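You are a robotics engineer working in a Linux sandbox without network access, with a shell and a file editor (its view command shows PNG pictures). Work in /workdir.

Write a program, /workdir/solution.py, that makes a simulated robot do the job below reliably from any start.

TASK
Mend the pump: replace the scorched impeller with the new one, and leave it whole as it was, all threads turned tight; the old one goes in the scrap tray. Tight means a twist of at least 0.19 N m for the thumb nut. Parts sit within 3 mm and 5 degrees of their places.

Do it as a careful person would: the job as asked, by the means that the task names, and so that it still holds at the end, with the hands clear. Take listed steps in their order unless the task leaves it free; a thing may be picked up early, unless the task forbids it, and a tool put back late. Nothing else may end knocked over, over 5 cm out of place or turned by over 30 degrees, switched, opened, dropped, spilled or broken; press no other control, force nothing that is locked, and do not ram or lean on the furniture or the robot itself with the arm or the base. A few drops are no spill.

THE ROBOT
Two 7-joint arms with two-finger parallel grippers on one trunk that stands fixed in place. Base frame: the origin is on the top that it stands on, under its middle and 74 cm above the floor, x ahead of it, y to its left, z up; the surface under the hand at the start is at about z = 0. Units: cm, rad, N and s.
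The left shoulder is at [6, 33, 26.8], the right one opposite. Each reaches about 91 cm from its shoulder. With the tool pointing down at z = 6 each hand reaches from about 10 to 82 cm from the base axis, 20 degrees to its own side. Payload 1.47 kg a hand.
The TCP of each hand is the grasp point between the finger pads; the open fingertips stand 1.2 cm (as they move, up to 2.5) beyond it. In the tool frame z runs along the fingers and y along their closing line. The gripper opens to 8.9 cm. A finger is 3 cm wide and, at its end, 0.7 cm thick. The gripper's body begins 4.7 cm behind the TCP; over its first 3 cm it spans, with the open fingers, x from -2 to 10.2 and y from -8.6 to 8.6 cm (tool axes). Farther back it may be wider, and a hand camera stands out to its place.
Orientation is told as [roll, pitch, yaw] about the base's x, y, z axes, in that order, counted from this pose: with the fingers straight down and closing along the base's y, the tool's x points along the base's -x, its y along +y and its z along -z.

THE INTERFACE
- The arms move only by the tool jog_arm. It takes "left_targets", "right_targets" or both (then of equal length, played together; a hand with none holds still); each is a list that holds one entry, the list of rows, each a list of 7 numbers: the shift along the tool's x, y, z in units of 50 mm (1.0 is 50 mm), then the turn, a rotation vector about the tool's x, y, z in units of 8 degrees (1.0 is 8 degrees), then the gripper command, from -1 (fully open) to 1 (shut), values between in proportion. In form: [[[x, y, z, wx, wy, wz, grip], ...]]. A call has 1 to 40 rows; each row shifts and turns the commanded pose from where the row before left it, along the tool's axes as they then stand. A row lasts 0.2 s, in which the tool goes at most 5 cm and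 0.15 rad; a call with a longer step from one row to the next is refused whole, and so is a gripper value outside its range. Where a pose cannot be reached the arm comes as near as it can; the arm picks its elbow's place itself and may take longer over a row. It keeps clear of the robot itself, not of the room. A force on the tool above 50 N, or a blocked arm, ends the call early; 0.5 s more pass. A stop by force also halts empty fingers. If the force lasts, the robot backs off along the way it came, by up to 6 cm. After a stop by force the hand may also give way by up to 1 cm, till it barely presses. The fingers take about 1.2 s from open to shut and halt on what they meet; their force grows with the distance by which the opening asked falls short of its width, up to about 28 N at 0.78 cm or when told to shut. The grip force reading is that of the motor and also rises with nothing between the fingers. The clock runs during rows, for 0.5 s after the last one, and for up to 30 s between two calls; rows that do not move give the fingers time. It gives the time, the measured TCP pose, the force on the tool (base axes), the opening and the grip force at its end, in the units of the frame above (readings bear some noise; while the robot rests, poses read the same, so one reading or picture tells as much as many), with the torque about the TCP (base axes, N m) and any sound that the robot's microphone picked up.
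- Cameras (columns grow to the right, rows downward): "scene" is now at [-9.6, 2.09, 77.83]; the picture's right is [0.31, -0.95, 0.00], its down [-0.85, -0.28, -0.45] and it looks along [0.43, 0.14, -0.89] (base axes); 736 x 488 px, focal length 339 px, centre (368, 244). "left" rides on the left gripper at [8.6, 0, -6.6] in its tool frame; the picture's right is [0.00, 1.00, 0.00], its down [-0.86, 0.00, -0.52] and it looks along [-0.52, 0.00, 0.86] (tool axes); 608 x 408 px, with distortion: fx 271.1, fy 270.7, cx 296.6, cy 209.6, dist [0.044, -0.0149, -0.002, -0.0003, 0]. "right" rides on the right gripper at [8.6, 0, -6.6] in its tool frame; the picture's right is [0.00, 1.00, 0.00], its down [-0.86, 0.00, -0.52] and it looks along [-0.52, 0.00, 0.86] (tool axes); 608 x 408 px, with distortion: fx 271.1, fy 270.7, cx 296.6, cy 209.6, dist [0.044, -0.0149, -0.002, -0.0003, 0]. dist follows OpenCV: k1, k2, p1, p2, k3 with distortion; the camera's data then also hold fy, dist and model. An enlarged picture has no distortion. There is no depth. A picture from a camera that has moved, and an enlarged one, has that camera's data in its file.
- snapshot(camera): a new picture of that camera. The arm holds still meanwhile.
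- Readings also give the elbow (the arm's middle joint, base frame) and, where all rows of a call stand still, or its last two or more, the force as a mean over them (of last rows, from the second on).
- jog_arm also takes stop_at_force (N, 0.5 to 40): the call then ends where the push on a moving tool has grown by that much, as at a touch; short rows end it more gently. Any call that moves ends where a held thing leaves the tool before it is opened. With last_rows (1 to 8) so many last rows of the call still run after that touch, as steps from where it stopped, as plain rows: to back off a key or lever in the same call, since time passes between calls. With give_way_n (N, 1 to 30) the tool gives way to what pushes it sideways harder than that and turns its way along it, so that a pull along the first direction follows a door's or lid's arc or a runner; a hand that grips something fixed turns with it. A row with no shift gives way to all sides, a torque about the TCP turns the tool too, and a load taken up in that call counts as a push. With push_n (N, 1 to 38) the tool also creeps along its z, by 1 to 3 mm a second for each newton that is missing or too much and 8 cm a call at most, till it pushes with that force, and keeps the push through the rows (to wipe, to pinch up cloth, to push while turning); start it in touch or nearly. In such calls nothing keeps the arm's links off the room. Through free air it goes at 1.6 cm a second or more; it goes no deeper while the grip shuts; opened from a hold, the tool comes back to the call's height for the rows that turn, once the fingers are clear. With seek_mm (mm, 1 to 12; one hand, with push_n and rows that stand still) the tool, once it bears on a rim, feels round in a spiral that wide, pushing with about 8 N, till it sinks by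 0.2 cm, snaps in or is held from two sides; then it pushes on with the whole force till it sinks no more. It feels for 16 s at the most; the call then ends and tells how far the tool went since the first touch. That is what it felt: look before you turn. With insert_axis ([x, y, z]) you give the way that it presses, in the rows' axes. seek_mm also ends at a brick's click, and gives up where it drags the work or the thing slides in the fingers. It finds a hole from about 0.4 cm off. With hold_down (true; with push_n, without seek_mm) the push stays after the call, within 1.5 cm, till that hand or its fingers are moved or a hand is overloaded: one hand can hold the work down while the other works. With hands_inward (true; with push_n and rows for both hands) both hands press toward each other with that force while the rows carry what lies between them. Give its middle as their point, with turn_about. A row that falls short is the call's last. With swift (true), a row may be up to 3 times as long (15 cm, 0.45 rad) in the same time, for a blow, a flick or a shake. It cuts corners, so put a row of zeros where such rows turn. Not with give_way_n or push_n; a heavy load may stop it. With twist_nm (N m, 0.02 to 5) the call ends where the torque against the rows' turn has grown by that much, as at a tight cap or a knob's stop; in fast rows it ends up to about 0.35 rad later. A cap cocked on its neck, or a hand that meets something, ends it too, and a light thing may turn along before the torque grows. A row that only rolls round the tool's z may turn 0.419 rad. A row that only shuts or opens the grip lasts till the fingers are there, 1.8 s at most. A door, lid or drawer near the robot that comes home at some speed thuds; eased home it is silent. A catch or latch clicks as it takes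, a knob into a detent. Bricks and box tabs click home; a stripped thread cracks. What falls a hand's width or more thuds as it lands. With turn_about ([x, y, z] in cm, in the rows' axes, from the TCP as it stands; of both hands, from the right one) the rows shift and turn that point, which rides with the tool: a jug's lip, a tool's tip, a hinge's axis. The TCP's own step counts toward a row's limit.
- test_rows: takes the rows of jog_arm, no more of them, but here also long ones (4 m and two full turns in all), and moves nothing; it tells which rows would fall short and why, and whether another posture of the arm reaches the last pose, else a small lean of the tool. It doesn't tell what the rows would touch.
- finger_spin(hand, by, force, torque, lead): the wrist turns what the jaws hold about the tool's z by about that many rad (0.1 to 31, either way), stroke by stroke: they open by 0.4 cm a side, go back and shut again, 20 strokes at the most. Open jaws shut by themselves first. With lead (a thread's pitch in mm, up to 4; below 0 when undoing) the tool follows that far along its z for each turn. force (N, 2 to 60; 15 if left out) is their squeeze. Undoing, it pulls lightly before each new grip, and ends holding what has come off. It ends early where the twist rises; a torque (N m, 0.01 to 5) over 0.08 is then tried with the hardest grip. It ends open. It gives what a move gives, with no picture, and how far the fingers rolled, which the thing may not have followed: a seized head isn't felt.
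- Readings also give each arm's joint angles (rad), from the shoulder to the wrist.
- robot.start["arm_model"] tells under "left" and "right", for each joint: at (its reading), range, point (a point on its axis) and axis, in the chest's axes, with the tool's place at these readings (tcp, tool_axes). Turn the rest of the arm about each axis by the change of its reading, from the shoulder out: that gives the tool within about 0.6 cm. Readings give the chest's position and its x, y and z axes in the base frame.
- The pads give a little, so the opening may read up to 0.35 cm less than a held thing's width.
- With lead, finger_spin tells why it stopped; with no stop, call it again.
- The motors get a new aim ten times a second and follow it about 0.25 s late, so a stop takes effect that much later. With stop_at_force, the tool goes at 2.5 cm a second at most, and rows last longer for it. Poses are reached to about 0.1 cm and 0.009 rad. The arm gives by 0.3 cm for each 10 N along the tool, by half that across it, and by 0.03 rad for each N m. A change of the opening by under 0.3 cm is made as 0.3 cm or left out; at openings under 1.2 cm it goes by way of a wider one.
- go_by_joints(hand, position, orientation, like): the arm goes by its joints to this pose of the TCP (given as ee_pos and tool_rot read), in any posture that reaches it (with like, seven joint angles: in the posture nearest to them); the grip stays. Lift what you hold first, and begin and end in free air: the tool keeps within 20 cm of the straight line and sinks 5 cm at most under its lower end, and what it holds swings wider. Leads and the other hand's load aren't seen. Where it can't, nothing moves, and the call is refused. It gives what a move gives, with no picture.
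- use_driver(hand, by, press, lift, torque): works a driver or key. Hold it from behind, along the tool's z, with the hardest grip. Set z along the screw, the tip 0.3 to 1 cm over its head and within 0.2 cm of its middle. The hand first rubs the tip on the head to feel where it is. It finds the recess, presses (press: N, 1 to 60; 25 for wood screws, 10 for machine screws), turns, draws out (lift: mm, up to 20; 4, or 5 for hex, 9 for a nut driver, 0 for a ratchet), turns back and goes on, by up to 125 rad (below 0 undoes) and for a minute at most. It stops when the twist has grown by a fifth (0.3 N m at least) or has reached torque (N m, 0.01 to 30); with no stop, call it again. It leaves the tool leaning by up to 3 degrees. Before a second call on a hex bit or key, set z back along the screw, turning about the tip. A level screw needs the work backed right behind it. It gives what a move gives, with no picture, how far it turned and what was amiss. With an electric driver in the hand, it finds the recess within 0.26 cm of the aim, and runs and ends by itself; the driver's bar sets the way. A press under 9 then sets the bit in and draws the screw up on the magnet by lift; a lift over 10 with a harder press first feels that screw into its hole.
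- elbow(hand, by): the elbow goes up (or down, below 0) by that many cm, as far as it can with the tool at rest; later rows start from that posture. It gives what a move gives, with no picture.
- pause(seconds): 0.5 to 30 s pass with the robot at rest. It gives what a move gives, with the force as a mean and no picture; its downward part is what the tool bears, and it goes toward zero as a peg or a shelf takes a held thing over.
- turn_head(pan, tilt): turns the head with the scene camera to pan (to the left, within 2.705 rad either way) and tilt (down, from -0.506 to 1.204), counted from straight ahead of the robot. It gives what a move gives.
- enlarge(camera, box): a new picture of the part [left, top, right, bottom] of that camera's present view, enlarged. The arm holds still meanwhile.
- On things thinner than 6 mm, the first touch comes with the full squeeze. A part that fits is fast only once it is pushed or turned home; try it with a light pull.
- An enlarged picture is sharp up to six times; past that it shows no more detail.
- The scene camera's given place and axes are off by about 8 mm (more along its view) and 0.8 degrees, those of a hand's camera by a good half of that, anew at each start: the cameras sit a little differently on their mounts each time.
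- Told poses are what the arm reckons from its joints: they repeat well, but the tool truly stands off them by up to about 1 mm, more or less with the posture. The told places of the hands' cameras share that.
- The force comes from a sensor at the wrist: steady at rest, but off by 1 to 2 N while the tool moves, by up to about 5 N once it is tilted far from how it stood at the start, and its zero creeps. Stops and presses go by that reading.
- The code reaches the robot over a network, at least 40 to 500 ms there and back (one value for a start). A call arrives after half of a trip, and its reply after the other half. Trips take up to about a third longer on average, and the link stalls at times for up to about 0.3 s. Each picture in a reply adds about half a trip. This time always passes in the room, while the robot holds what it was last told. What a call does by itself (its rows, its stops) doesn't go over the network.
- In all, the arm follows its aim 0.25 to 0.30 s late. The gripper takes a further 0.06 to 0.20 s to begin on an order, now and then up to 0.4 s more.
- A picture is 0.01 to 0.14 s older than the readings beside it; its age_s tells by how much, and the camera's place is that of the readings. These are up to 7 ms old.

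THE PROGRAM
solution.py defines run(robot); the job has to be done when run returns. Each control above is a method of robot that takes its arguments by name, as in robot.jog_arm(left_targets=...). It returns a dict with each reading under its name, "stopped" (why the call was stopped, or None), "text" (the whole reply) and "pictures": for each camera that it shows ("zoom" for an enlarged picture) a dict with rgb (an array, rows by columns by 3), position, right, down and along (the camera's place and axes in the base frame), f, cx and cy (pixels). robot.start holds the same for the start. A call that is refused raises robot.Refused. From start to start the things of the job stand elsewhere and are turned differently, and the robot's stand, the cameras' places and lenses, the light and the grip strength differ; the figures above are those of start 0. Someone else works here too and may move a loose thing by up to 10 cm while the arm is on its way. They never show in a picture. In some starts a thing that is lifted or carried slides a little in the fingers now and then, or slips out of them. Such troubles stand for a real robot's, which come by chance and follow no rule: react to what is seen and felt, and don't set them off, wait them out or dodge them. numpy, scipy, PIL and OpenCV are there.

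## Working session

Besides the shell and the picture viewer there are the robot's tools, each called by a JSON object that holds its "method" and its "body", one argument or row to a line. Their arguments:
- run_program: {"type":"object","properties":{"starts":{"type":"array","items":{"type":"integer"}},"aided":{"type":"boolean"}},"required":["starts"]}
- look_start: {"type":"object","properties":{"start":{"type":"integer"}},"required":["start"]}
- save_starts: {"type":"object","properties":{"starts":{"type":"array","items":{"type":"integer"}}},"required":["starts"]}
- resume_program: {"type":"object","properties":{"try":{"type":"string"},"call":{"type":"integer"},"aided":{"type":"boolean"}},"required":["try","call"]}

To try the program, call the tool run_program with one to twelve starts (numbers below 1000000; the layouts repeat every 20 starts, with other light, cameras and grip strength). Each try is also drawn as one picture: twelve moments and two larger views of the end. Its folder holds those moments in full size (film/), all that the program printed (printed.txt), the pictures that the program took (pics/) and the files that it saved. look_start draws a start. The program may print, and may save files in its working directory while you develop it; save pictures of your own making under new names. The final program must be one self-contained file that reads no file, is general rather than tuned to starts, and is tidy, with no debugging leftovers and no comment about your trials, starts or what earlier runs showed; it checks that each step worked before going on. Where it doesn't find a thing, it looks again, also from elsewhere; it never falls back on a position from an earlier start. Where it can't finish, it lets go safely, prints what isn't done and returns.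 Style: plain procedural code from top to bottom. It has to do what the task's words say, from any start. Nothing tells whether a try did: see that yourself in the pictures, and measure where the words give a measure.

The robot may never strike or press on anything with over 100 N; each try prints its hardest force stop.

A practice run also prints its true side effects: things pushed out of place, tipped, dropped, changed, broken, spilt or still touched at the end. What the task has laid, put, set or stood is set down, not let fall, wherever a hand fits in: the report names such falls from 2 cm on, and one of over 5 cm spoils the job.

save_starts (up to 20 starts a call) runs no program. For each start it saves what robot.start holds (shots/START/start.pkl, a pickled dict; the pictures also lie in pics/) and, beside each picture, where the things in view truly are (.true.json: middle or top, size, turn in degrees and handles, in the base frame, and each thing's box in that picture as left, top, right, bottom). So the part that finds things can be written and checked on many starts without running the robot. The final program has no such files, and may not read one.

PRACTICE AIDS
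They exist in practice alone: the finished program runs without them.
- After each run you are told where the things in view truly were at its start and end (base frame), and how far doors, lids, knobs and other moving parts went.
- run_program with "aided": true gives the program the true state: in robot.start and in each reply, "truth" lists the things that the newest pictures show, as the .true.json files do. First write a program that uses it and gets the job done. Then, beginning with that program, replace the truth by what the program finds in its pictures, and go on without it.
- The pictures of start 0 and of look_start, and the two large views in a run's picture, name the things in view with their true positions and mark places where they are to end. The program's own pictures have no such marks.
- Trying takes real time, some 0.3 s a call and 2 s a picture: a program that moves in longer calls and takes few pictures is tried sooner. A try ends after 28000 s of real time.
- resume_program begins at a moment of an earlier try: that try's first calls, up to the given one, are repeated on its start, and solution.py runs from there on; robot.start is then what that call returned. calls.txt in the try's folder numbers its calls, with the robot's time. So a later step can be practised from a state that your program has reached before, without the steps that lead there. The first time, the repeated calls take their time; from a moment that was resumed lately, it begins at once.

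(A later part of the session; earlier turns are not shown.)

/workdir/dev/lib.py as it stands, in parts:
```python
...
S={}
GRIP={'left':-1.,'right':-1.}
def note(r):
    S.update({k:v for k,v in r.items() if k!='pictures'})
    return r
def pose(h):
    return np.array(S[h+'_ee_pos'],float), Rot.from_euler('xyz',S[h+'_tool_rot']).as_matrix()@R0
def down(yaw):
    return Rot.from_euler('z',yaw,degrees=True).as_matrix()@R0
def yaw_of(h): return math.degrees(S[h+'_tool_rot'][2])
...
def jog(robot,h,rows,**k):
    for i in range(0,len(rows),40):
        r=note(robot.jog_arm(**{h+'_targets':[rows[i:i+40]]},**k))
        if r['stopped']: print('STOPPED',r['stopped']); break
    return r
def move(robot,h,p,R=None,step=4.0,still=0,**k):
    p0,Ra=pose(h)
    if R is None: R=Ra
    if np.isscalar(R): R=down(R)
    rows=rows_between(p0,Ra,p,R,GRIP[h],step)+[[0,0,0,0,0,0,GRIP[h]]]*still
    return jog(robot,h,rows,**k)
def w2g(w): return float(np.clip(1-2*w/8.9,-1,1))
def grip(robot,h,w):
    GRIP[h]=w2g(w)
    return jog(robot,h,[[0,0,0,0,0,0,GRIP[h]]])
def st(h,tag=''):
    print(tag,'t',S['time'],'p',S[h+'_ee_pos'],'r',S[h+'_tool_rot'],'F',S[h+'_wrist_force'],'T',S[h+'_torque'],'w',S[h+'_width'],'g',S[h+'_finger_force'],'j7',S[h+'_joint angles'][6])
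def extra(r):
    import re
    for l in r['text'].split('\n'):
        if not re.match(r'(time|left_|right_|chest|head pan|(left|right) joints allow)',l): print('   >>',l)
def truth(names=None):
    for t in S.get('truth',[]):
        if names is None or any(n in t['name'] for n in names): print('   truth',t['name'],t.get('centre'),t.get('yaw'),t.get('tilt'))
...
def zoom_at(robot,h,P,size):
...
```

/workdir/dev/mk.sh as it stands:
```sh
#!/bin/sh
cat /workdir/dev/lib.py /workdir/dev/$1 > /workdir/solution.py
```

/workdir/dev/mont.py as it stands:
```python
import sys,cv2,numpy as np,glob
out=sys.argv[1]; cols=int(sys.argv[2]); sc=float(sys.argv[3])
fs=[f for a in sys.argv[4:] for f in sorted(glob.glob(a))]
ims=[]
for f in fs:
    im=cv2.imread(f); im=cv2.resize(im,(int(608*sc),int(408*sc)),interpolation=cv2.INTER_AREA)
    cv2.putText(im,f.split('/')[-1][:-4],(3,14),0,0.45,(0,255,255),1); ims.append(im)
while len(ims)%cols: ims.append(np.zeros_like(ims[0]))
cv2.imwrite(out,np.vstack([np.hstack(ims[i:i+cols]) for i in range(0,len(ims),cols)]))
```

View /tmp/a.png

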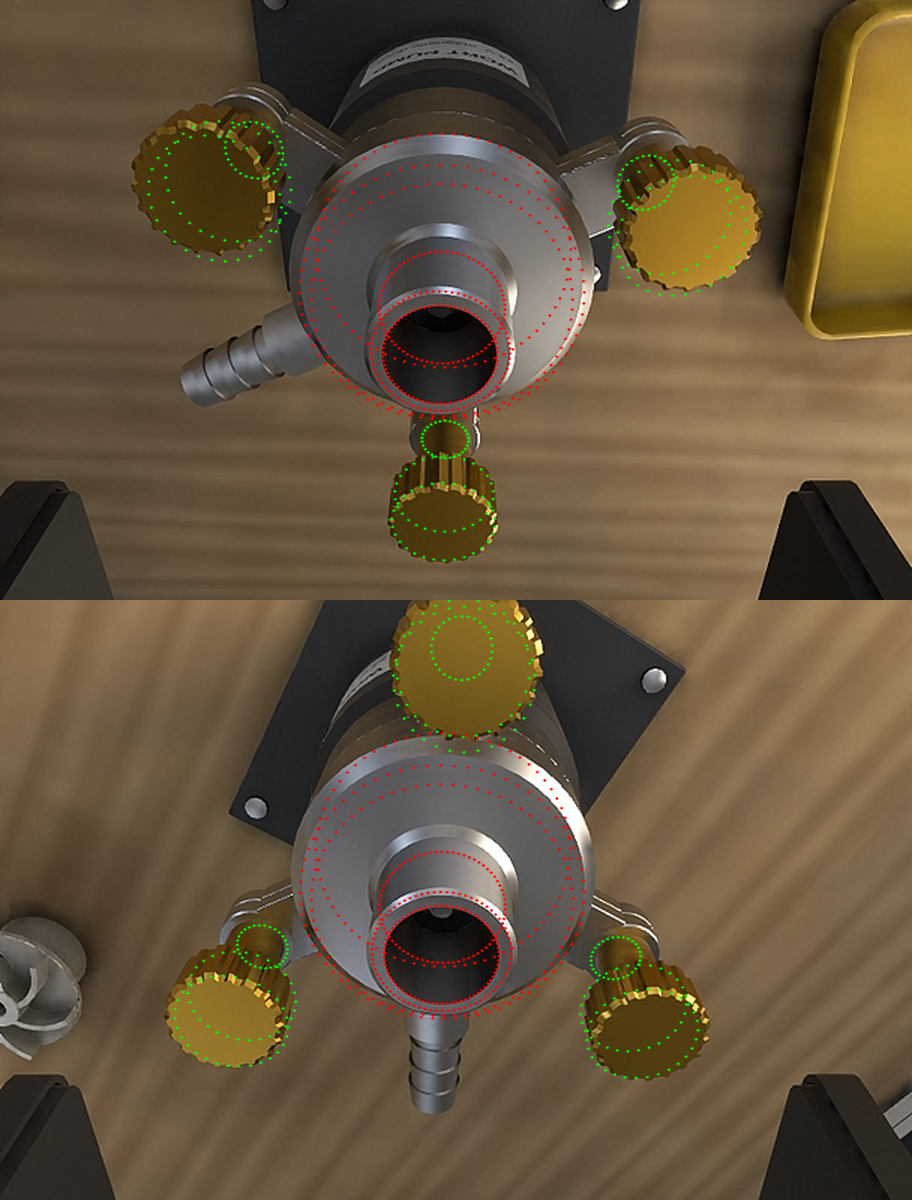

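```bash
cd /workdir/dev; cat > e3.py <<'E'
def run(robot):
    note(robot.start)
    h='right'
    r=move(robot,'left',[30,55,40],0)
    r=move(robot,h,[33.7,8,30],0)
    GRIP[h]=w2g(3.8)
    r=move(robot,h,[33.7,8,18],-180); st(h)
    zoom_at(robot,h,[33.7,8,12],8)
    r=move(robot,h,[33.7,8,14.3],-180,step=1,stop_at_force=5); st(h)
    zoom_at(robot,h,[33.7,8,12],8)
    for k in range(6):
        r=note(robot.finger_spin(hand=h,by=-6.28,lead=-1.0,force=20)); st(h,'spin'); extra(r); print(r['stopped'])
        zoom_at(robot,h,[33.7,8,12],8); truth(['nut'])
        if S[h+'_width']<2.6: break
E
./mk.sh e3.py
```

```text
(no output)
```

{"method": "run_program", "body": {
  "starts": [2],
  "aided": true
}}

```text
start 2: the program ran to its end; ended at 212 s after 18 calls; force stops 0; side effects: none; picture: runs/005_start2/film.png
truly, at the start (base frame, cm): new impeller middle [18.8, -7.3, 1.8], turned -146.0 degrees; thrust bush middle [28.5, 8.0, 10.8], turned -90.0 degrees; pump cover middle [29.6, 7.5, 11.4], turned -90.0 degrees; thumb nut middle [33.7, 8.0, 11.3], turned -90.0 degrees; thumb nut middle [26.3, 12.7, 11.3], turned -90.0 degrees; thumb nut middle [25.5, 3.7, 11.3], turned -90.0 degrees; scorched impeller middle [28.5, 8.0, 8.4], turned -90.0 degrees; scrap top [29.0, 26.5, 0.4], turned -86.0 degrees; pump leaflet middle [63.7, 11.9, 13.3], turned -94.0 degrees; copper elbow middle [46.5, 55.0, 1.4], turned 130.0 degrees; scrap tray middle [29.0, 26.5, 1.3], turned -86.0 degrees
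truly, at the end (base frame, cm): new impeller middle [18.8, -7.3, 1.8], turned -146.0 degrees; thrust bush middle [28.5, 8.0, 10.8], turned -90.0 degrees; pump cover middle [29.6, 7.5, 11.4], turned -90.0 degrees; thumb nut middle [33.7, 8.0, 11.8], turned -90.0 degrees; thumb nut middle [26.3, 12.7, 11.3], turned -90.0 degrees; thumb nut middle [25.5, 3.7, 11.3], turned -90.0 degrees; scorched impeller middle [28.5, 8.0, 8.4], turned -90.0 degrees; scrap top [29.0, 26.5, 0.4], turned -86.0 degrees; scrap tray middle [29.0, 26.5, 1.3], turned -86.0 degrees; pump leaflet middle [63.7, 11.9, 13.3], turned -94.0 degrees; copper elbow middle [46.5, 55.0, 1.4], turned 130.0 degrees
 t 8.4 p [33.67, 7.97, 17.84] r [0.0, -0.002, 3.14] F [-0.1, 0.1, 0.0] T [-0.02, -0.01, 0.01] w 3.79 g 0.1 j7 0.991
 t 10.5 p [33.72, 8.05, 14.29] r [0.0, -0.002, -3.14] F [0.1, 0.1, 0.2] T [-0.01, 0.01, 0.0] w 3.79 g 0.0 j7 0.997
spin t 43.6 p [33.76, 7.95, 14.4] r [0.003, 0.002, -0.019] F [-0.1, 0.3, 0.1] T [-0.05, -0.01, 0.0] w 3.79 g 0.0 j7 -2.059
   >> fingers rolled: -6.283
   >> strokes: 4
None
   truth thumb nut [33.7, 8.0, 11.4] -90.0 0
   truth thumb nut [26.3, 12.7, 11.3] -90.0 0
   truth thumb nut [25.5, 3.7, 11.3] -90.0 0
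spin t 76.6 p [33.68, 7.98, 14.49] r [-0.003, 0.005, -0.023] F [-0.1, -0.2, 0.3] T [0.03, 0.0, 0.01] w 3.79 g 0.0 j7 -2.037
   >> fingers rolled: -6.283
   >> strokes: 3
None
   truth thumb nut [33.7, 8.0, 11.4] -91.0 0
   truth thumb nut [26.3, 12.7, 11.3] -90.0 0
   truth thumb nut [25.5, 3.7, 11.3] -90.0 0
spin t 110.0 p [33.71, 7.99, 14.55] r [-0.012, 0.006, -0.018] F [-0.1, 0.0, 0.5] T [0.0, -0.02, 0.01] w 3.79 g 0.0 j7 -2.023
   >> fingers rolled: -6.283
   >> strokes: 3
None
   truth thumb nut [33.7, 8.0, 11.5] -91.0 0
   truth thumb nut [26.3, 12.7, 11.3] -90.0 0
   truth thumb nut [25.5, 3.7, 11.3] -90.0 0
spin t 143.8 p [33.68, 8.01, 14.65] r [-0.018, 0.004, -0.011] F [-0.3, 0.0, 0.0] T [0.0, -0.04, 0.01] w 3.79 g 0.1 j7 -1.955
   >> fingers rolled: -6.283
   >> strokes: 3
None
   truth thumb nut [33.7, 8.0, 11.6] -90.0 0
   truth thumb nut [26.3, 12.7, 11.3] -90.0 0
   truth thumb nut [25.5, 3.7, 11.3] -90.0 0
spin t 177.5 p [33.72, 8.01, 14.76] r [-0.019, 0.005, -0.012] F [-0.1, -0.3, 0.3] T [0.04, -0.01, 0.0] w 3.79 g 0.1 j7 -1.953
   >> fingers rolled: -6.283
   >> strokes: 3
None
   truth thumb nut [33.7, 8.0, 11.7] -91.0 0
   truth thumb nut [26.3, 12.7, 11.3] -90.0 0
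   truth thumb nut [25.5, 3.7, 11.3] -90.0 0
spin t 211.7 p [33.74, 8.02, 14.86] r [-0.026, 0.0, -0.011] F [0.1, 0.0, 0.5] T [0.0, 0.03, 0.0] w 3.79 g 0.0 j7 -1.944
   >> fingers rolled: -6.283
   >> strokes: 3
None
   truth thumb nut [33.7, 8.0, 11.8] -90.0 0
   truth thumb nut [26.3, 12.7, 11.3] -90.0 0
   truth thumb nut [25.5, 3.7, 11.3] -90.0 0
```

```bash
cd /workdir/dev; cat > e4.py <<'E'
def run(robot):
    note(robot.start)
    h='right'
    GRIP[h]=w2g(3.8)
    r=move(robot,h,[33.7,8,14.8],0); st(h)
    for k in range(10):
        r=note(robot.finger_spin(hand=h,by=-6.28,lead=-0.8,force=20)); st(h,'spin'); extra(r); print(r['stopped'], [k for k in r if k not in robot.start])
        zoom_at(robot,h,[33.7,8,12],8); print([t['centre'] for t in S['truth'] if 'nut' in t['name']][0])
        if S[h+'_width']<2.6: break
    GRIP[h]=1
    p,R=pose(h)
    r=move(robot,h,p+[0,0,2.5],step=0.3,stop_at_force=5); st(h); extra(r)
    zoom_at(robot,h,[33.7,8,13],8); truth(['nut'])
E
./mk.sh e4.py
```

```text
(no output)
```

{"method": "resume_program", "body": {
  "try": "005_start2",
  "call": 18,
  "aided": true
}}

```text
start 2: the program ran to its end; ended at 234 s after 5 calls; force stops 0; side effects: wp nut1 is still touched; picture: runs/006_start2/film.png
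truly, at the start (base frame, cm): new impeller middle [18.8, -7.3, 1.8], turned -146.0 degrees; thrust bush middle [28.5, 8.0, 10.8], turned -90.0 degrees; pump cover middle [29.6, 7.5, 11.4], turned -90.0 degrees; thumb nut middle [33.7, 8.0, 11.3], turned -90.0 degrees; thumb nut middle [26.3, 12.7, 11.3], turned -90.0 degrees; thumb nut middle [25.5, 3.7, 11.3], turned -90.0 degrees; scorched impeller middle [28.5, 8.0, 8.4], turned -90.0 degrees; scrap top [29.0, 26.5, 0.4], turned -86.0 degrees; pump leaflet middle [63.7, 11.9, 13.3], turned -94.0 degrees; copper elbow middle [46.5, 55.0, 1.4], turned 130.0 degrees; scrap tray middle [29.0, 26.5, 1.3], turned -86.0 degrees
truly, at the end (base frame, cm): new impeller middle [18.8, -7.3, 1.8], turned -146.0 degrees; thrust bush middle [28.5, 8.0, 10.8], turned -90.0 degrees; pump cover middle [29.6, 7.5, 11.4], turned -90.0 degrees; thumb nut middle [33.7, 8.0, 14.9], turned 160.0 degrees; thumb nut middle [26.3, 12.7, 11.3], turned -90.0 degrees; thumb nut middle [25.5, 3.7, 11.3], turned -90.0 degrees; scrap top [29.0, 26.5, 0.4], turned -86.0 degrees; scrap tray middle [29.0, 26.5, 1.3], turned -86.0 degrees; pump leaflet middle [63.7, 11.9, 13.3], turned -94.0 degrees; copper elbow middle [46.5, 55.0, 1.4], turned 130.0 degrees; outlet fitting middle [10.5, 59.0, 1.4], turned -3.0 degrees
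 t 212.6 p [33.75, 8.0, 14.85] r [-0.005, 0.002, -0.002] F [-0.2, -0.1, 0.3] T [0.01, -0.01, 0.0] w 3.79 g 0.0 j7 -1.972
spin t 231.3 p [33.68, 7.95, 15.37] r [-0.004, -0.002, 1.223] F [-0.2, -0.1, -0.8] T [0.02, -0.03, 0.0] w 2.48 g 28.0 j7 -3.005
   >> fingers rolled: -4.363
   >> strokes: 2
   >> stopped: it has come off its thread and is still held
it has come off its thread and is still held ['fingers rolled', 'strokes']
[33.7, 8.0, 12.4]
 t 233.8 p [33.72, 7.9, 17.93] r [-0.004, 0.0, 1.223] F [-0.5, 0.1, -0.8] T [-0.01, -0.06, 0.0] w 2.48 g 27.7 j7 -2.941
   truth thumb nut [33.7, 8.0, 14.9] 160.0 1
   truth thumb nut [26.3, 12.7, 11.3] -90.0 0
   truth thumb nut [25.5, 3.7, 11.3] -90.0 0
```

```bash
ls /workdir/runs
```

```text
002_start4
003_start2
004_start2
005_start2
006_start2
```

```bash
cd /workdir; python3 dev/mont.py /tmp/a.png 2 1.0 runs/005_start2/pics/00[0-9]_zoom.png 'runs/006_start2/pics/*zoom.png'; ls runs/006_start2/pics runs/005_start2/pics | grep png | tr '\n' ' '; cat runs/006_start2/calls.txt | tail -7
```

```text
000_left.png 000_right.png 000_scene.png 005_zoom.png 007_zoom.png 010_zoom.png 013_zoom.png 016_zoom.png 019_zoom.png 022_zoom.png 025_zoom.png 026_zoom.png 030_zoom.png 032_zoom.png 17 211.7 s finger_spin
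18 211.8 s enlarge
19 212.6 s jog_arm
20 231.3 s finger_spin
21 231.3 s enlarge
22 233.8 s jog_arm
23 233.9 s enlarge
```

View /tmp/a.png

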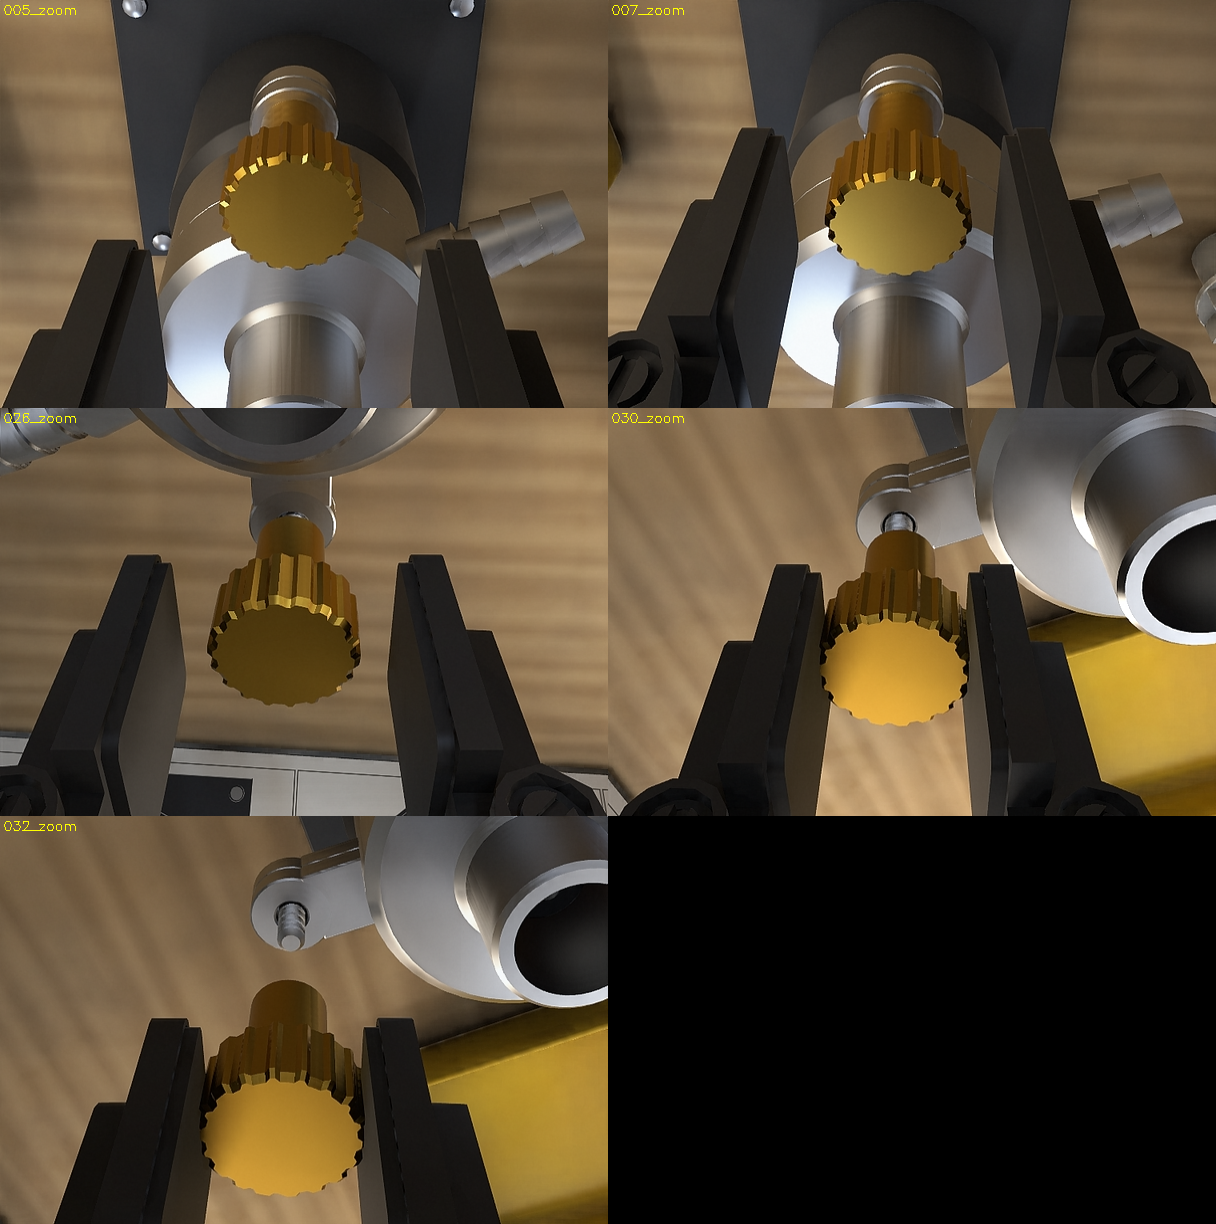

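```bash
cd /workdir/dev; cat >> lib.py <<'E'
def roll_rows(a,g):
    n=int(math.ceil(abs(a)/0.41))
    return [[0,0,0,0,0,math.degrees(a/n)/8,g]]*n
def j7(h): return S[h+'_joint angles'][6]
def setdown(robot,h,x,y,zt,w=4.5,up=22):
    move(robot,h,[x,y,up]); move(robot,h,[x,y,zt+0.8],down(yaw_of(h)))
    r=move(robot,h,[x,y,zt-0.5],step=0.1,stop_at_force=2); st(h,'set')
    grip(robot,h,w); move(robot,h,[x,y,up],step=2)
E
cat > e5.py <<'E'
def run(robot):
    note(robot.start)
    h='right'; GRIP[h]=1
    move(robot,h,[33.7,8,21],0)
    setdown(robot,h,38,-3,4.75,3.8)
    zoom_at(robot,h,[38,-3,2],8); truth(['nut'])
    for k in range(8):
        jog(robot,h,[[0.004,0,0,0,0,0,GRIP[h]]]); st(h,'tiny')
    N=[26.3,12.7]
    move(robot,h,[*N,18],-120)
    move(robot,h,[*N,14.25],-120,step=1,stop_at_force=5); st(h)
    o=w2g(3.5)
    for k in range(7):
        r=jog(robot,h,[[0,0,0,0,0,0,o]]+roll_rows(2.9-j7(h),o)+[[0,0,0,0,0,0,1]]); st(h,'gripped')
        r=jog(robot,h,roll_rows(-2.9,1)); st(h,'   half')
        r=jog(robot,h,roll_rows(-2.9,1)); st(h,'   full'); extra(r)
    note(robot.snapshot(camera=h)); truth(['nut'])
    r=note(robot.finger_spin(hand=h,by=-6.28,lead=-0.8,force=20)); st(h,'spin'); extra(r)
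    note(robot.snapshot(camera=h)); truth(['nut'])
E
./mk.sh e5.py
```

```text
(no output)
```

{"method": "resume_program", "body": {
  "try": "006_start2",
  "call": 23,
  "aided": true
}}

```text
start 2: the program ran to its end; ended at 365 s after 41 calls; force stops 0; side effects: wp nut2 is still touched; picture: runs/007_start2/film.png
truly, at the start (base frame, cm): new impeller middle [18.8, -7.3, 1.8], turned -146.0 degrees; thrust bush middle [28.5, 8.0, 10.8], turned -90.0 degrees; pump cover middle [29.6, 7.5, 11.4], turned -90.0 degrees; thumb nut middle [33.7, 8.0, 11.3], turned -90.0 degrees; thumb nut middle [26.3, 12.7, 11.3], turned -90.0 degrees; thumb nut middle [25.5, 3.7, 11.3], turned -90.0 degrees; scorched impeller middle [28.5, 8.0, 8.4], turned -90.0 degrees; scrap top [29.0, 26.5, 0.4], turned -86.0 degrees; pump leaflet middle [63.7, 11.9, 13.3], turned -94.0 degrees; copper elbow middle [46.5, 55.0, 1.4], turned 130.0 degrees; scrap tray middle [29.0, 26.5, 1.3], turned -86.0 degrees
truly, at the end (base frame, cm): new impeller middle [18.8, -7.3, 1.8], turned -146.0 degrees; pump cover middle [29.6, 7.5, 11.4], turned -90.0 degrees; thumb nut middle [38.0, -3.0, 1.7], turned 90.0 degrees; thumb nut middle [26.2, 12.7, 12.4], turned 56.0 degrees; thumb nut middle [25.5, 3.7, 11.3], turned -90.0 degrees; scrap top [29.0, 26.5, 0.4], turned -86.0 degrees; scrap tray middle [29.0, 26.5, 1.3], turned -86.0 degrees; pump leaflet middle [63.7, 11.9, 13.3], turned -94.0 degrees; copper elbow middle [46.5, 55.0, 1.4], turned 130.0 degrees
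7] F [-0.3, -1.2, 2.5] T [0.0, -0.04, -0.02] w 2.52 g 27.9 j7 -2.896
gripped t 280.6 p [26.3, 12.61, 14.25] r [0.005, -0.002, 1.26] F [-0.7, -2.0, -0.3] T [0.0, -0.03, -0.02] w 2.52 g 27.7 j7 2.424
   half t 282.8 p [26.36, 12.74, 14.28] r [-0.002, 0.009, -2.116] F [2.8, 3.1, -0.2] T [0.0, 0.0, -0.02] w 2.52 g 28.1 j7 -0.148
   full t 285.0 p [26.28, 12.63, 14.31] r [0.002, 0.0, 0.775] F [0.6, -0.1, -0.2] T [0.07, 0.0, -0.02] w 2.52 g 28.0 j7 -2.89
gripped t 290.2 p [26.34, 12.64, 14.31] r [0.009, -0.007, 1.265] F [0.3, 0.8, 0.3] T [0.02, -0.02, 0.01] w 2.52 g 28.2 j7 2.423
   half t 292.4 p [26.35, 12.69, 14.34] r [-0.002, 0.007, -2.11] F [2.2, 1.8, 1.0] T [0.03, -0.19, -0.02] w 2.48 g 28.3 j7 -0.145
   full t 294.7 p [26.3, 12.66, 14.39] r [0.004, 0.0, 0.792] F [-0.3, -0.6, 3.2] T [0.03, -0.04, -0.02] w 2.48 g 27.6 j7 -2.911
gripped t 300.1 p [26.3, 12.61, 14.27] r [0.004, -0.007, 1.255] F [1.1, -0.3, -0.3] T [0.04, -0.03, -0.03] w 2.48 g 27.9 j7 2.443
   half t 302.3 p [26.38, 12.72, 14.29] r [0.0, 0.003, -2.122] F [2.7, 2.2, 0.0] T [0.02, 0.06, -0.02] w 2.48 g 27.7 j7 -0.127
   full t 304.5 p [26.27, 12.63, 14.33] r [0.003, 0.0, 0.779] F [-0.5, -0.3, 0.5] T [0.06, -0.04, 0.03] w 2.48 g 27.8 j7 -2.899
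gripped t 309.7 p [26.3, 12.64, 14.32] r [0.002, -0.007, 1.258] F [0.5, 0.0, 0.3] T [0.06, 0.01, -0.02] w 2.48 g 27.7 j7 2.436
   half t 311.9 p [26.34, 12.68, 14.36] r [-0.004, 0.005, -2.117] F [2.2, 1.8, 0.5] T [-0.01, -0.15, -0.02] w 2.48 g 27.8 j7 -0.136
   full t 314.2 p [26.31, 12.64, 14.4] r [0.003, 0.003, 0.779] F [-0.1, -0.8, 2.7] T [0.08, 0.02, -0.03] w 2.48 g 27.6 j7 -2.896
gripped t 319.4 p [26.31, 12.65, 14.29] r [0.002, -0.004, 1.259] F [0.9, -0.8, -0.2] T [0.1, 0.02, -0.01] w 2.52 g 27.7 j7 2.445
   half t 321.6 p [26.35, 12.71, 14.33] r [0.0, 0.005, -2.117] F [2.7, 2.5, -0.2] T [0.07, -0.03, -0.02] w 2.52 g 28.2 j7 -0.129
   full t 323.8 p [26.26, 12.65, 14.32] r [0.004, 0.0, 0.777] F [0.2, -0.4, -0.4] T [0.06, -0.05, 0.0] w 2.52 g 28.4 j7 -2.882
   truth thumb nut [38.0, -3.0, 1.7] 90.0 0
   truth thumb nut [26.3, 12.7, 11.9] 79.0 0
   truth thumb nut [25.5, 3.7, 11.3] -90.0 0
spin t 364.7 p [26.25, 12.64, 14.85] r [-0.002, -0.002, 0.805] F [-0.1, -0.2, -0.8] T [0.03, -0.01, 0.0] w 2.52 g 28.6 j7 -2.981
   >> fingers rolled: -6.126
   >> strokes: 5
   >> stopped: it has come off its thread and is still held
   truth thumb nut [38.0, -3.0, 1.7] 90.0 0
   truth thumb nut [26.2, 12.7, 12.4] 56.0 0
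   truth thumb nut [25.5, 3.7, 11.3] -90.0 0
```

```bash
cut -c1-170 /workdir/runs/007_start2/printed.txt | head -30
```

```text
STOPPED stopped in row 12 (right hand): the force on the tool changed by as much as was asked; the commanded pose now lies on the row's line, as far along as the tool got
set t 242.2 p [37.98, -3.08, 4.69] r [-0.003, 0.003, 0.004] F [0.2, -0.1, 0.3] T [0.0, 0.02, 0.0] w 2.48 g 27.7 j7 -1.955
   truth thumb nut [38.0, -3.0, 1.7] 90.0 0
   truth thumb nut [26.3, 12.7, 11.3] -90.0 0
   truth thumb nut [25.5, 3.7, 11.3] -90.0 0
tiny t 246.5 p [38.0, -3.04, 22.0] r [-0.003, 0.003, 0.004] F [-0.2, -0.1, -0.4] T [0.02, -0.02, 0.0] w 3.79 g 0.0 j7 -2.143
tiny t 247.3 p [37.99, -3.04, 22.0] r [-0.003, 0.003, 0.004] F [-0.3, -0.1, -0.2] T [0.01, -0.04, 0.0] w 3.79 g 0.1 j7 -2.143
tiny t 248.1 p [38.0, -3.04, 22.0] r [-0.003, 0.003, 0.004] F [-0.2, -0.1, -0.3] T [0.01, -0.02, 0.0] w 3.79 g 0.1 j7 -2.143
tiny t 248.9 p [37.9, -3.04, 22.0] r [-0.003, 0.003, 0.004] F [0.0, -0.2, 0.0] T [0.02, -0.01, 0.0] w 3.79 g 0.1 j7 -2.138
tiny t 249.8 p [37.91, -3.03, 22.01] r [-0.003, 0.003, 0.004] F [-0.1, -0.3, -0.1] T [0.04, -0.01, 0.0] w 3.79 g 0.0 j7 -2.138
tiny t 250.6 p [37.9, -3.03, 22.01] r [-0.003, 0.003, 0.004] F [-0.1, -0.2, 0.0] T [0.03, -0.01, 0.0] w 3.79 g 0.0 j7 -2.138
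tiny t 251.4 p [37.91, -3.03, 22.01] r [-0.003, 0.003, 0.004] F [-0.1, -0.2, 0.0] T [0.03, -0.01, 0.0] w 3.79 g 0.0 j7 -2.138
tiny t 252.2 p [37.91, -3.03, 22.01] r [-0.003, 0.003, 0.004] F [0.0, -0.2, -0.1] T [0.03, 0.0, 0.0] w 3.79 g 0.1 j7 -2.138
 t 257.9 p [26.3, 12.61, 14.23] r [0.0, 0.0, -2.1] F [-0.3, -0.3, -0.5] T [0.03, -0.04, 0.0] w 3.79 g 0.0 j7 -0.164
gripped t 261.3 p [26.33, 12.63, 14.3] r [0.009, -0.003, 1.123] F [-0.3, -0.7, 0.2] T [-0.01, -0.17, 0.04] w 2.52 g 27.9 j7 2.545
   half t 263.5 p [26.36, 12.7, 14.33] r [0.0, 0.007, -2.252] F [3.1, 2.6, -0.4] T [0.07, 0.04, -0.02] w 2.52 g 27.8 j7 -0.031
   full t 265.7 p [26.31, 12.65, 14.37] r [0.003, 0.003, 0.646] F [0.1, 0.4, 3.0] T [-0.03, 0.05, -0.03] w 2.52 g 27.8 j7 -2.766
gripped t 270.7 p [26.3, 12.64, 14.27] r [0.0, -0.002, 1.255] F [1.7, 0.0, 0.0] T [0.04, -0.06, -0.02] w 2.52 g 27.9 j7 2.431
   half t 272.9 p [26.34, 12.72, 14.28] r [-0.002, 0.007, -2.124] F [3.6, 2.7, 0.0] T [0.04, 0.02, -0.03] w 2.52 g 28.3 j7 -0.138
   full t 275.1 p [26.28, 12.63, 14.33] r [0.002, 0.0, 0.777] F [-0.3, -1.2, 2.5] T [0.0, -0.04, -0.02] w 2.52 g 27.9 j7 -2.896
gripped t 280.6 p [26.3, 12.61, 14.25] r [0.005, -0.002, 1.26] F [-0.7, -2.0, -0.3] T [0.0, -0.03, -0.02] w 2.52 g 27.7 j7 2.424
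   half t 282.8 p [26.36, 12.74, 14.28] r [-0.002, 0.009, -2.116] F [2.8, 3.1, -0.2] T [0.0, 0.0, -0.02] w 2.52 g 28.1 j7 -0.148
   full t 285.0 p [26.28, 12.63, 14.31] r [0.002, 0.0, 0.775] F [0.6, -0.1, -0.2] T [0.07, 0.0, -0.02] w 2.52 g 28.0 j7 -2.89
gripped t 290.2 p [26.34, 12.64, 14.31] r [0.009, -0.007, 1.265] F [0.3, 0.8, 0.3] T [0.02, -0.02, 0.01] w 2.52 g 28.2 j7 2.423
   half t 292.4 p [26.35, 12.69, 14.34] r [-0.002, 0.007, -2.11] F [2.2, 1.8, 1.0] T [0.03, -0.19, -0.02] w 2.48 g 28.3 j7 -0.145
   full t 294.7 p [26.3, 12.66, 14.39] r [0.004, 0.0, 0.792] F [-0.3, -0.6, 3.2] T [0.03, -0.04, -0.02] w 2.48 g 27.6 j7 -2.911
gripped t 300.1 p [26.3, 12.61, 14.27] r [0.004, -0.007, 1.255] F [1.1, -0.3, -0.3] T [0.04, -0.03, -0.03] w 2.48 g 27.9 j7 2.443
   half t 302.3 p [26.38, 12.72, 14.29] r [0.0, 0.003, -2.122] F [2.7, 2.2, 0.0] T [0.02, 0.06, -0.02] w 2.48 g 27.7 j7 -0.127
   full t 304.5 p [26.27, 12.63, 14.33] r [0.003, 0.0, 0.779] F [-0.5, -0.3, 0.5] T [0.06, -0.04, 0.03] w 2.48 g 27.8 j7 -2.899
gripped t 309.7 p [26.3, 12.64, 14.32] r [0.002, -0.007, 1.258] F [0.5, 0.0, 0.3] T [0.06, 0.01, -0.02] w 2.48 g 27.7 j7 2.436
```

```bash
cd /workdir/dev; cat > e6.py <<'E'
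def run(robot):
    note(robot.start)
    h='right'; GRIP[h]=1
    p,R=pose(h); move(robot,h,p+[0,0,3],step=1)
    move(robot,h,[26.3,12.7,21],0)
    setdown(robot,h,38,-10,4.75,3.8)
    N=[25.5,3.73]
    move(robot,h,[*N,18],-100)
    move(robot,h,[*N,18],-200)
    move(robot,h,[*N,18],-275); st(h)
    move(robot,h,[*N,14.25],-275,step=1,stop_at_force=5); st(h)
    o=w2g(3.5)
    for k in range(10):
        r=jog(robot,h,[[0,0,0,0,0,0,1]]+roll_rows(-5.7,1)); st(h,'   full'); extra(r)
        z0=pose(h)[0][2]
        r=jog(robot,h,[[0,0,-0.02,0,0,0,1]]*3+[[0,0,0,0,0,0,1]]*2,stop_at_force=4); st(h,'   pull')
        if not r['stopped'] and S[h+'_wrist_force'][2]>-2.5: break
        dz=pose(h)[0][2]-(14.25+0.073*(k+1))
        r=jog(robot,h,[[0,0,dz/5,0,0,0,1],[0,0,0,0,0,0,o]]+roll_rows(5.7,o))
    print('strokes',k+1); GRIP[h]=1
    p,R=pose(h); move(robot,h,p+[0,0,3],step=1); st(h)
    move(robot,h,[*N,21],0)
    setdown(robot,h,38,-17,4.75,4.5)
    C=np.array([28.5,8,0])
    for yaw in (-180,-90,0):
        move(robot,h,C+[0,0,19],yaw); zoom_at(robot,h,C+[0,0,11],14)
    move(robot,h,C+[0,0,14.1],0,step=1,stop_at_force=5); st(h)
    grip(robot,h,0); st(h,'cover')
    zoom_at(robot,h,C+[0,0,11],14)
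    r=move(robot,h,C+[0,0,15],step=0.2,stop_at_force=20); st(h,'lift');extra(r)
    r=move(robot,h,C+[0,0,19],step=0.5,stop_at_force=20); st(h,'lift');extra(r)
    zoom_at(robot,h,C+[0,0,13],16); truth()
    setdown(robot,h,27,-15,5.1,4.5)
    zoom_at(robot,h,[27,-15,2],16); truth()
    for yaw in (0,-90,-180):
        move(robot,h,C+[0,0,17],yaw); zoom_at(robot,h,C+[0,0,10],11)
    truth()
E
./mk.sh e6.py
```

```text
(no output)
```

{"method": "resume_program", "body": {
  "try": "007_start2",
  "call": 64,
  "aided": true
}}

```text
start 2: the program ran to its end; ended at 506 s after 62 calls; force stops 0; side effects: none; picture: runs/008_start2/film.png
truly, at the start (base frame, cm): new impeller middle [18.8, -7.3, 1.8], turned -146.0 degrees; thrust bush middle [28.5, 8.0, 10.8], turned -90.0 degrees; pump cover middle [29.6, 7.5, 11.4], turned -90.0 degrees; thumb nut middle [33.7, 8.0, 11.3], turned -90.0 degrees; thumb nut middle [26.3, 12.7, 11.3], turned -90.0 degrees; thumb nut middle [25.5, 3.7, 11.3], turned -90.0 degrees; scorched impeller middle [28.5, 8.0, 8.4], turned -90.0 degrees; scrap top [29.0, 26.5, 0.4], turned -86.0 degrees; pump leaflet middle [63.7, 11.9, 13.3], turned -94.0 degrees; copper elbow middle [46.5, 55.0, 1.4], turned 130.0 degrees; scrap tray middle [29.0, 26.5, 1.3], turned -86.0 degrees
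truly, at the end (base frame, cm): new impeller middle [18.8, -7.3, 1.8], turned -146.0 degrees; thrust bush middle [28.5, 8.0, 10.8], turned -90.0 degrees; pump cover middle [28.1, -15.4, 2.4], turned -90.0 degrees; thumb nut middle [38.0, -3.0, 1.7], turned 90.0 degrees; thumb nut middle [38.0, -9.9, 1.7], turned 9.0 degrees; thumb nut middle [37.9, -17.0, 1.7], turned -18.0 degrees; scorched impeller middle [28.5, 8.0, 8.4], turned -90.0 degrees; scrap top [29.0, 26.5, 0.4], turned -86.0 degrees; scrap tray middle [29.0, 26.5, 1.3], turned -86.0 degrees; pump leaflet middle [63.7, 11.9, 13.3], turned -94.0 degrees; copper elbow middle [46.5, 55.0, 1.4], turned 130.0 degrees
truly, parts that move: tool box lid turns from 0 (shut) to 105 (open) degrees: -0 at the start, -0 to -0 on the way, -0 at the end
 3.72, 18.06] r [0.0, -0.002, 0.904] F [-0.3, -0.4, -0.8] T [0.05, -0.06, 0.0] w 2.56 g 28.0 j7 -2.73
STOPPED stopped in row 12 (right hand): the force on the tool changed by as much as was asked; the commanded pose now lies on the row's line, as far along as the tool got
set t 464.3 p [37.98, -17.02, 4.54] r [0.0, 0.0, -0.004] F [-0.1, -0.8, 0.4] T [0.03, -0.04, 0.0] w 2.56 g 27.3 j7 -2.1
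 t 482.1 p [28.56, 8.03, 14.09] r [-0.002, -0.002, -0.002] F [-0.5, -0.5, 0.2] T [0.07, -0.07, 0.01] w 4.51 g 0.1 j7 -2.173
cover t 483.5 p [28.55, 8.0, 14.08] r [0.005, 0.0, -0.002] F [-0.2, 0.2, 0.0] T [0.05, -0.14, 0.02] w 2.83 g 28.1 j7 -2.175
lift t 485.2 p [28.48, 8.03, 14.98] r [0.007, 0.0, -0.001] F [-0.3, -0.5, -2.6] T [0.07, -0.05, 0.0] w 2.83 g 27.9 j7 -2.159
lift t 487.6 p [28.42, 8.04, 19.04] r [0.005, 0.0, -0.002] F [-0.4, -0.4, -2.7] T [0.08, -0.05, 0.01] w 2.83 g 27.9 j7 -2.101
   truth new impeller [18.8, -7.3, 1.8] -146.0 0
   truth pump cover [29.5, 7.6, 16.3] -90.0 0
   truth thumb nut [38.0, -3.0, 1.7] 90.0 0
   truth thumb nut [38.0, -9.9, 1.7] 9.0 0
   truth thumb nut [37.9, -17.0, 1.7] -18.0 0
   truth scorched impeller [28.5, 8.0, 8.4] -90.0 0
   truth scrap None -86.0 None
   truth scrap tray [29.0, 26.5, 1.3] -86.0 0
   truth pump leaflet [63.7, 11.9, 13.3] -94.0 0
   truth copper elbow [46.5, 55.0, 1.4] 130.0 0
STOPPED stopped in row 11 (right hand): the force on the tool changed by as much as was asked; the commanded pose now lies on the row's line, as far along as the tool got
set t 493.9 p [27.0, -14.95, 5.11] r [-0.003, 0.002, 0.0] F [-0.3, -0.3, -2.7] T [0.07, -0.03, 0.01] w 2.83 g 28.0 j7 -1.965
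   truth new impeller [18.8, -7.3, 1.8] -146.0 0
   truth pump cover [28.1, -15.4, 2.4] -90.0 0
   truth thumb nut [38.0, -3.0, 1.7] 90.0 0
   truth thumb nut [38.0, -9.9, 1.7] 9.0 0
   truth thumb nut [37.9, -17.0, 1.7] -18.0 0
   truth scrap None -86.0 None
   truth chiller plate [35.5, -46.4, 1.5] 0.0 0
   truth copper elbow [46.5, 55.0, 1.4] 130.0 0
   truth new impeller [18.8, -7.3, 1.8] -146.0 0
   truth thrust bush [28.5, 8.0, 10.8] -90.0 0
   truth pump cover [28.1, -15.4, 2.4] -90.0 0
   truth thumb nut [38.0, -3.0, 1.7] 90.0 0
   truth thumb nut [38.0, -9.9, 1.7] 9.0 0
   truth thumb nut [37.9, -17.0, 1.7] -18.0 0
   truth scorched impeller [28.5, 8.0, 8.4] -90.0 0
   truth scrap None -86.0 None
   truth scrap tray [29.0, 26.5, 1.3] -86.0 0
   truth pump leaflet [63.7, 11.9, 13.3] -94.0 0
   truth copper elbow [46.5, 55.0, 1.4] 130.0 0
```

```bash
cd /workdir; grep -v truth runs/008_start2/printed.txt | cut -c1-150 | grep -v STOPPED; python3 dev/mont.py /tmp/a.png 2 1.0 'runs/008_start2/pics/*zoom.png'; tail -1 runs/008_start2/calls.txt
```

```text
set t 374.7 p [37.97, -9.92, 4.27] r [0.0, 0.0, -0.002] F [-0.1, -0.2, -0.8] T [0.02, -0.01, 0.02] w 2.52 g 28.1 j7 -2.108
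 t 387.4 p [25.43, 3.75, 18.04] r [0.0, -0.002, 1.483] F [0.1, -0.2, -0.5] T [0.04, 0.01, 0.01] w 3.79 g 0.0 j7 2.806
 t 389.5 p [25.56, 3.69, 14.21] r [0.0, 0.0, 1.485] F [-0.1, -0.3, -0.2] T [0.03, -0.02, 0.02] w 3.79 g 0.1 j7 2.773
   full t 393.7 p [25.56, 3.73, 14.3] r [0.002, 0.0, 0.902] F [-0.8, -0.1, -0.2] T [0.21, -0.01, 0.0] w 2.48 g 28.2 j7 -2.896
   pull t 395.1 p [25.56, 3.73, 14.3] r [0.002, 0.0, 0.902] F [-0.5, -0.4, -0.1] T [0.07, -0.06, 0.01] w 2.48 g 28.2 j7 -2.896
   full t 403.5 p [25.55, 3.75, 14.4] r [0.0, -0.003, 0.904] F [-1.2, -0.9, 2.8] T [0.0, -0.07, 0.01] w 2.48 g 27.7 j7 -2.878
   pull t 404.9 p [25.55, 3.75, 14.4] r [0.0, -0.004, 0.899] F [-0.5, -0.1, -0.1] T [0.0, -0.08, 0.02] w 2.48 g 27.6 j7 -2.875
   full t 413.4 p [25.54, 3.76, 14.51] r [0.0, 0.0, 0.9] F [-1.1, -2.0, 2.7] T [0.01, -0.04, -0.02] w 2.52 g 28.1 j7 -2.875
   pull t 414.9 p [25.54, 3.76, 14.51] r [0.0, 0.0, 0.9] F [-0.5, -0.6, -0.6] T [0.05, -0.04, 0.02] w 2.52 g 28.4 j7 -2.873
   full t 423.5 p [25.57, 3.77, 14.62] r [-0.002, 0.0, 0.906] F [-1.7, -1.0, 3.0] T [-0.01, 0.02, -0.02] w 2.52 g 27.7 j7 -2.794
   pull t 425.1 p [25.56, 3.77, 14.62] r [-0.002, 0.0, 0.902] F [-0.5, 0.3, -0.3] T [-0.02, -0.01, 0.03] w 2.52 g 27.8 j7 -2.789
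   full t 433.5 p [25.55, 3.77, 14.6] r [-0.002, -0.002, 0.906] F [-1.0, -1.8, 2.9] T [0.03, 0.0, -0.02] w 2.56 g 27.8 j7 -2.793
   pull t 434.7 p [25.55, 3.76, 14.6] r [-0.002, -0.003, 0.902] F [-0.2, -0.3, -0.1] T [0.03, -0.02, 0.0] w 2.56 g 28.0 j7 -2.787
   full t 442.9 p [25.58, 3.81, 14.71] r [-0.002, -0.002, 0.907] F [-2.4, -1.2, 3.2] T [0.06, -0.03, -0.03] w 2.56 g 28.0 j7 -2.796
   pull t 444.3 p [25.58, 3.8, 14.71] r [-0.002, -0.002, 0.902] F [-0.6, 0.1, -0.4] T [0.05, -0.03, 0.02] w 2.56 g 28.2 j7 -2.789
   full t 452.8 p [25.61, 3.79, 14.75] r [0.0, 0.0, 0.911] F [-1.4, -1.2, 3.1] T [-0.01, -0.01, 0.0] w 2.56 g 27.7 j7 -2.805
   pull t 454.4 p [25.59, 3.72, 14.96] r [0.0, -0.002, 0.904] F [-0.3, -0.3, -1.0] T [0.05, -0.04, 0.0] w 2.56 g 27.9 j7 -2.791
strokes 7
 t 455.6 p [25.58, 3.72, 18.06] r [0.0, -0.002, 0.904] F [-0.3, -0.4, -0.8] T [0.05, -0.06, 0.0] w 2.56 g 28.0 j7 -2.73
set t 464.3 p [37.98, -17.02, 4.54] r [0.0, 0.0, -0.004] F [-0.1, -0.8, 0.4] T [0.03, -0.04, 0.0] w 2.56 g 27.3 j7 -2.1
 t 482.1 p [28.56, 8.03, 14.09] r [-0.002, -0.002, -0.002] F [-0.5, -0.5, 0.2] T [0.07, -0.07, 0.01] w 4.51 g 0.1 j7 -2.173
cover t 483.5 p [28.55, 8.0, 14.08] r [0.005, 0.0, -0.002] F [-0.2, 0.2, 0.0] T [0.05, -0.14, 0.02] w 2.83 g 28.1 j7 -2.175
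lift t 485.2 p [28.48, 8.03, 14.98] r [0.007, 0.0, -0.001] F [-0.3, -0.5, -2.6] T [0.07, -0.05, 0.0] w 2.83 g 27.9 j7 -2.159
lift t 487.6 p [28.42, 8.04, 19.04] r [0.005, 0.0, -0.002] F [-0.4, -0.4, -2.7] T [0.08, -0.05, 0.01] w 2.83 g 27.9 j7 -2.101
set t 493.9 p [27.0, -14.95, 5.11] r [-0.003, 0.002, 0.0] F [-0.3, -0.3, -2.7] T [0.07, -0.03, 0.01] w 2.83 g 28.0 j7 -1.965
126 505.7 s enlarge
```

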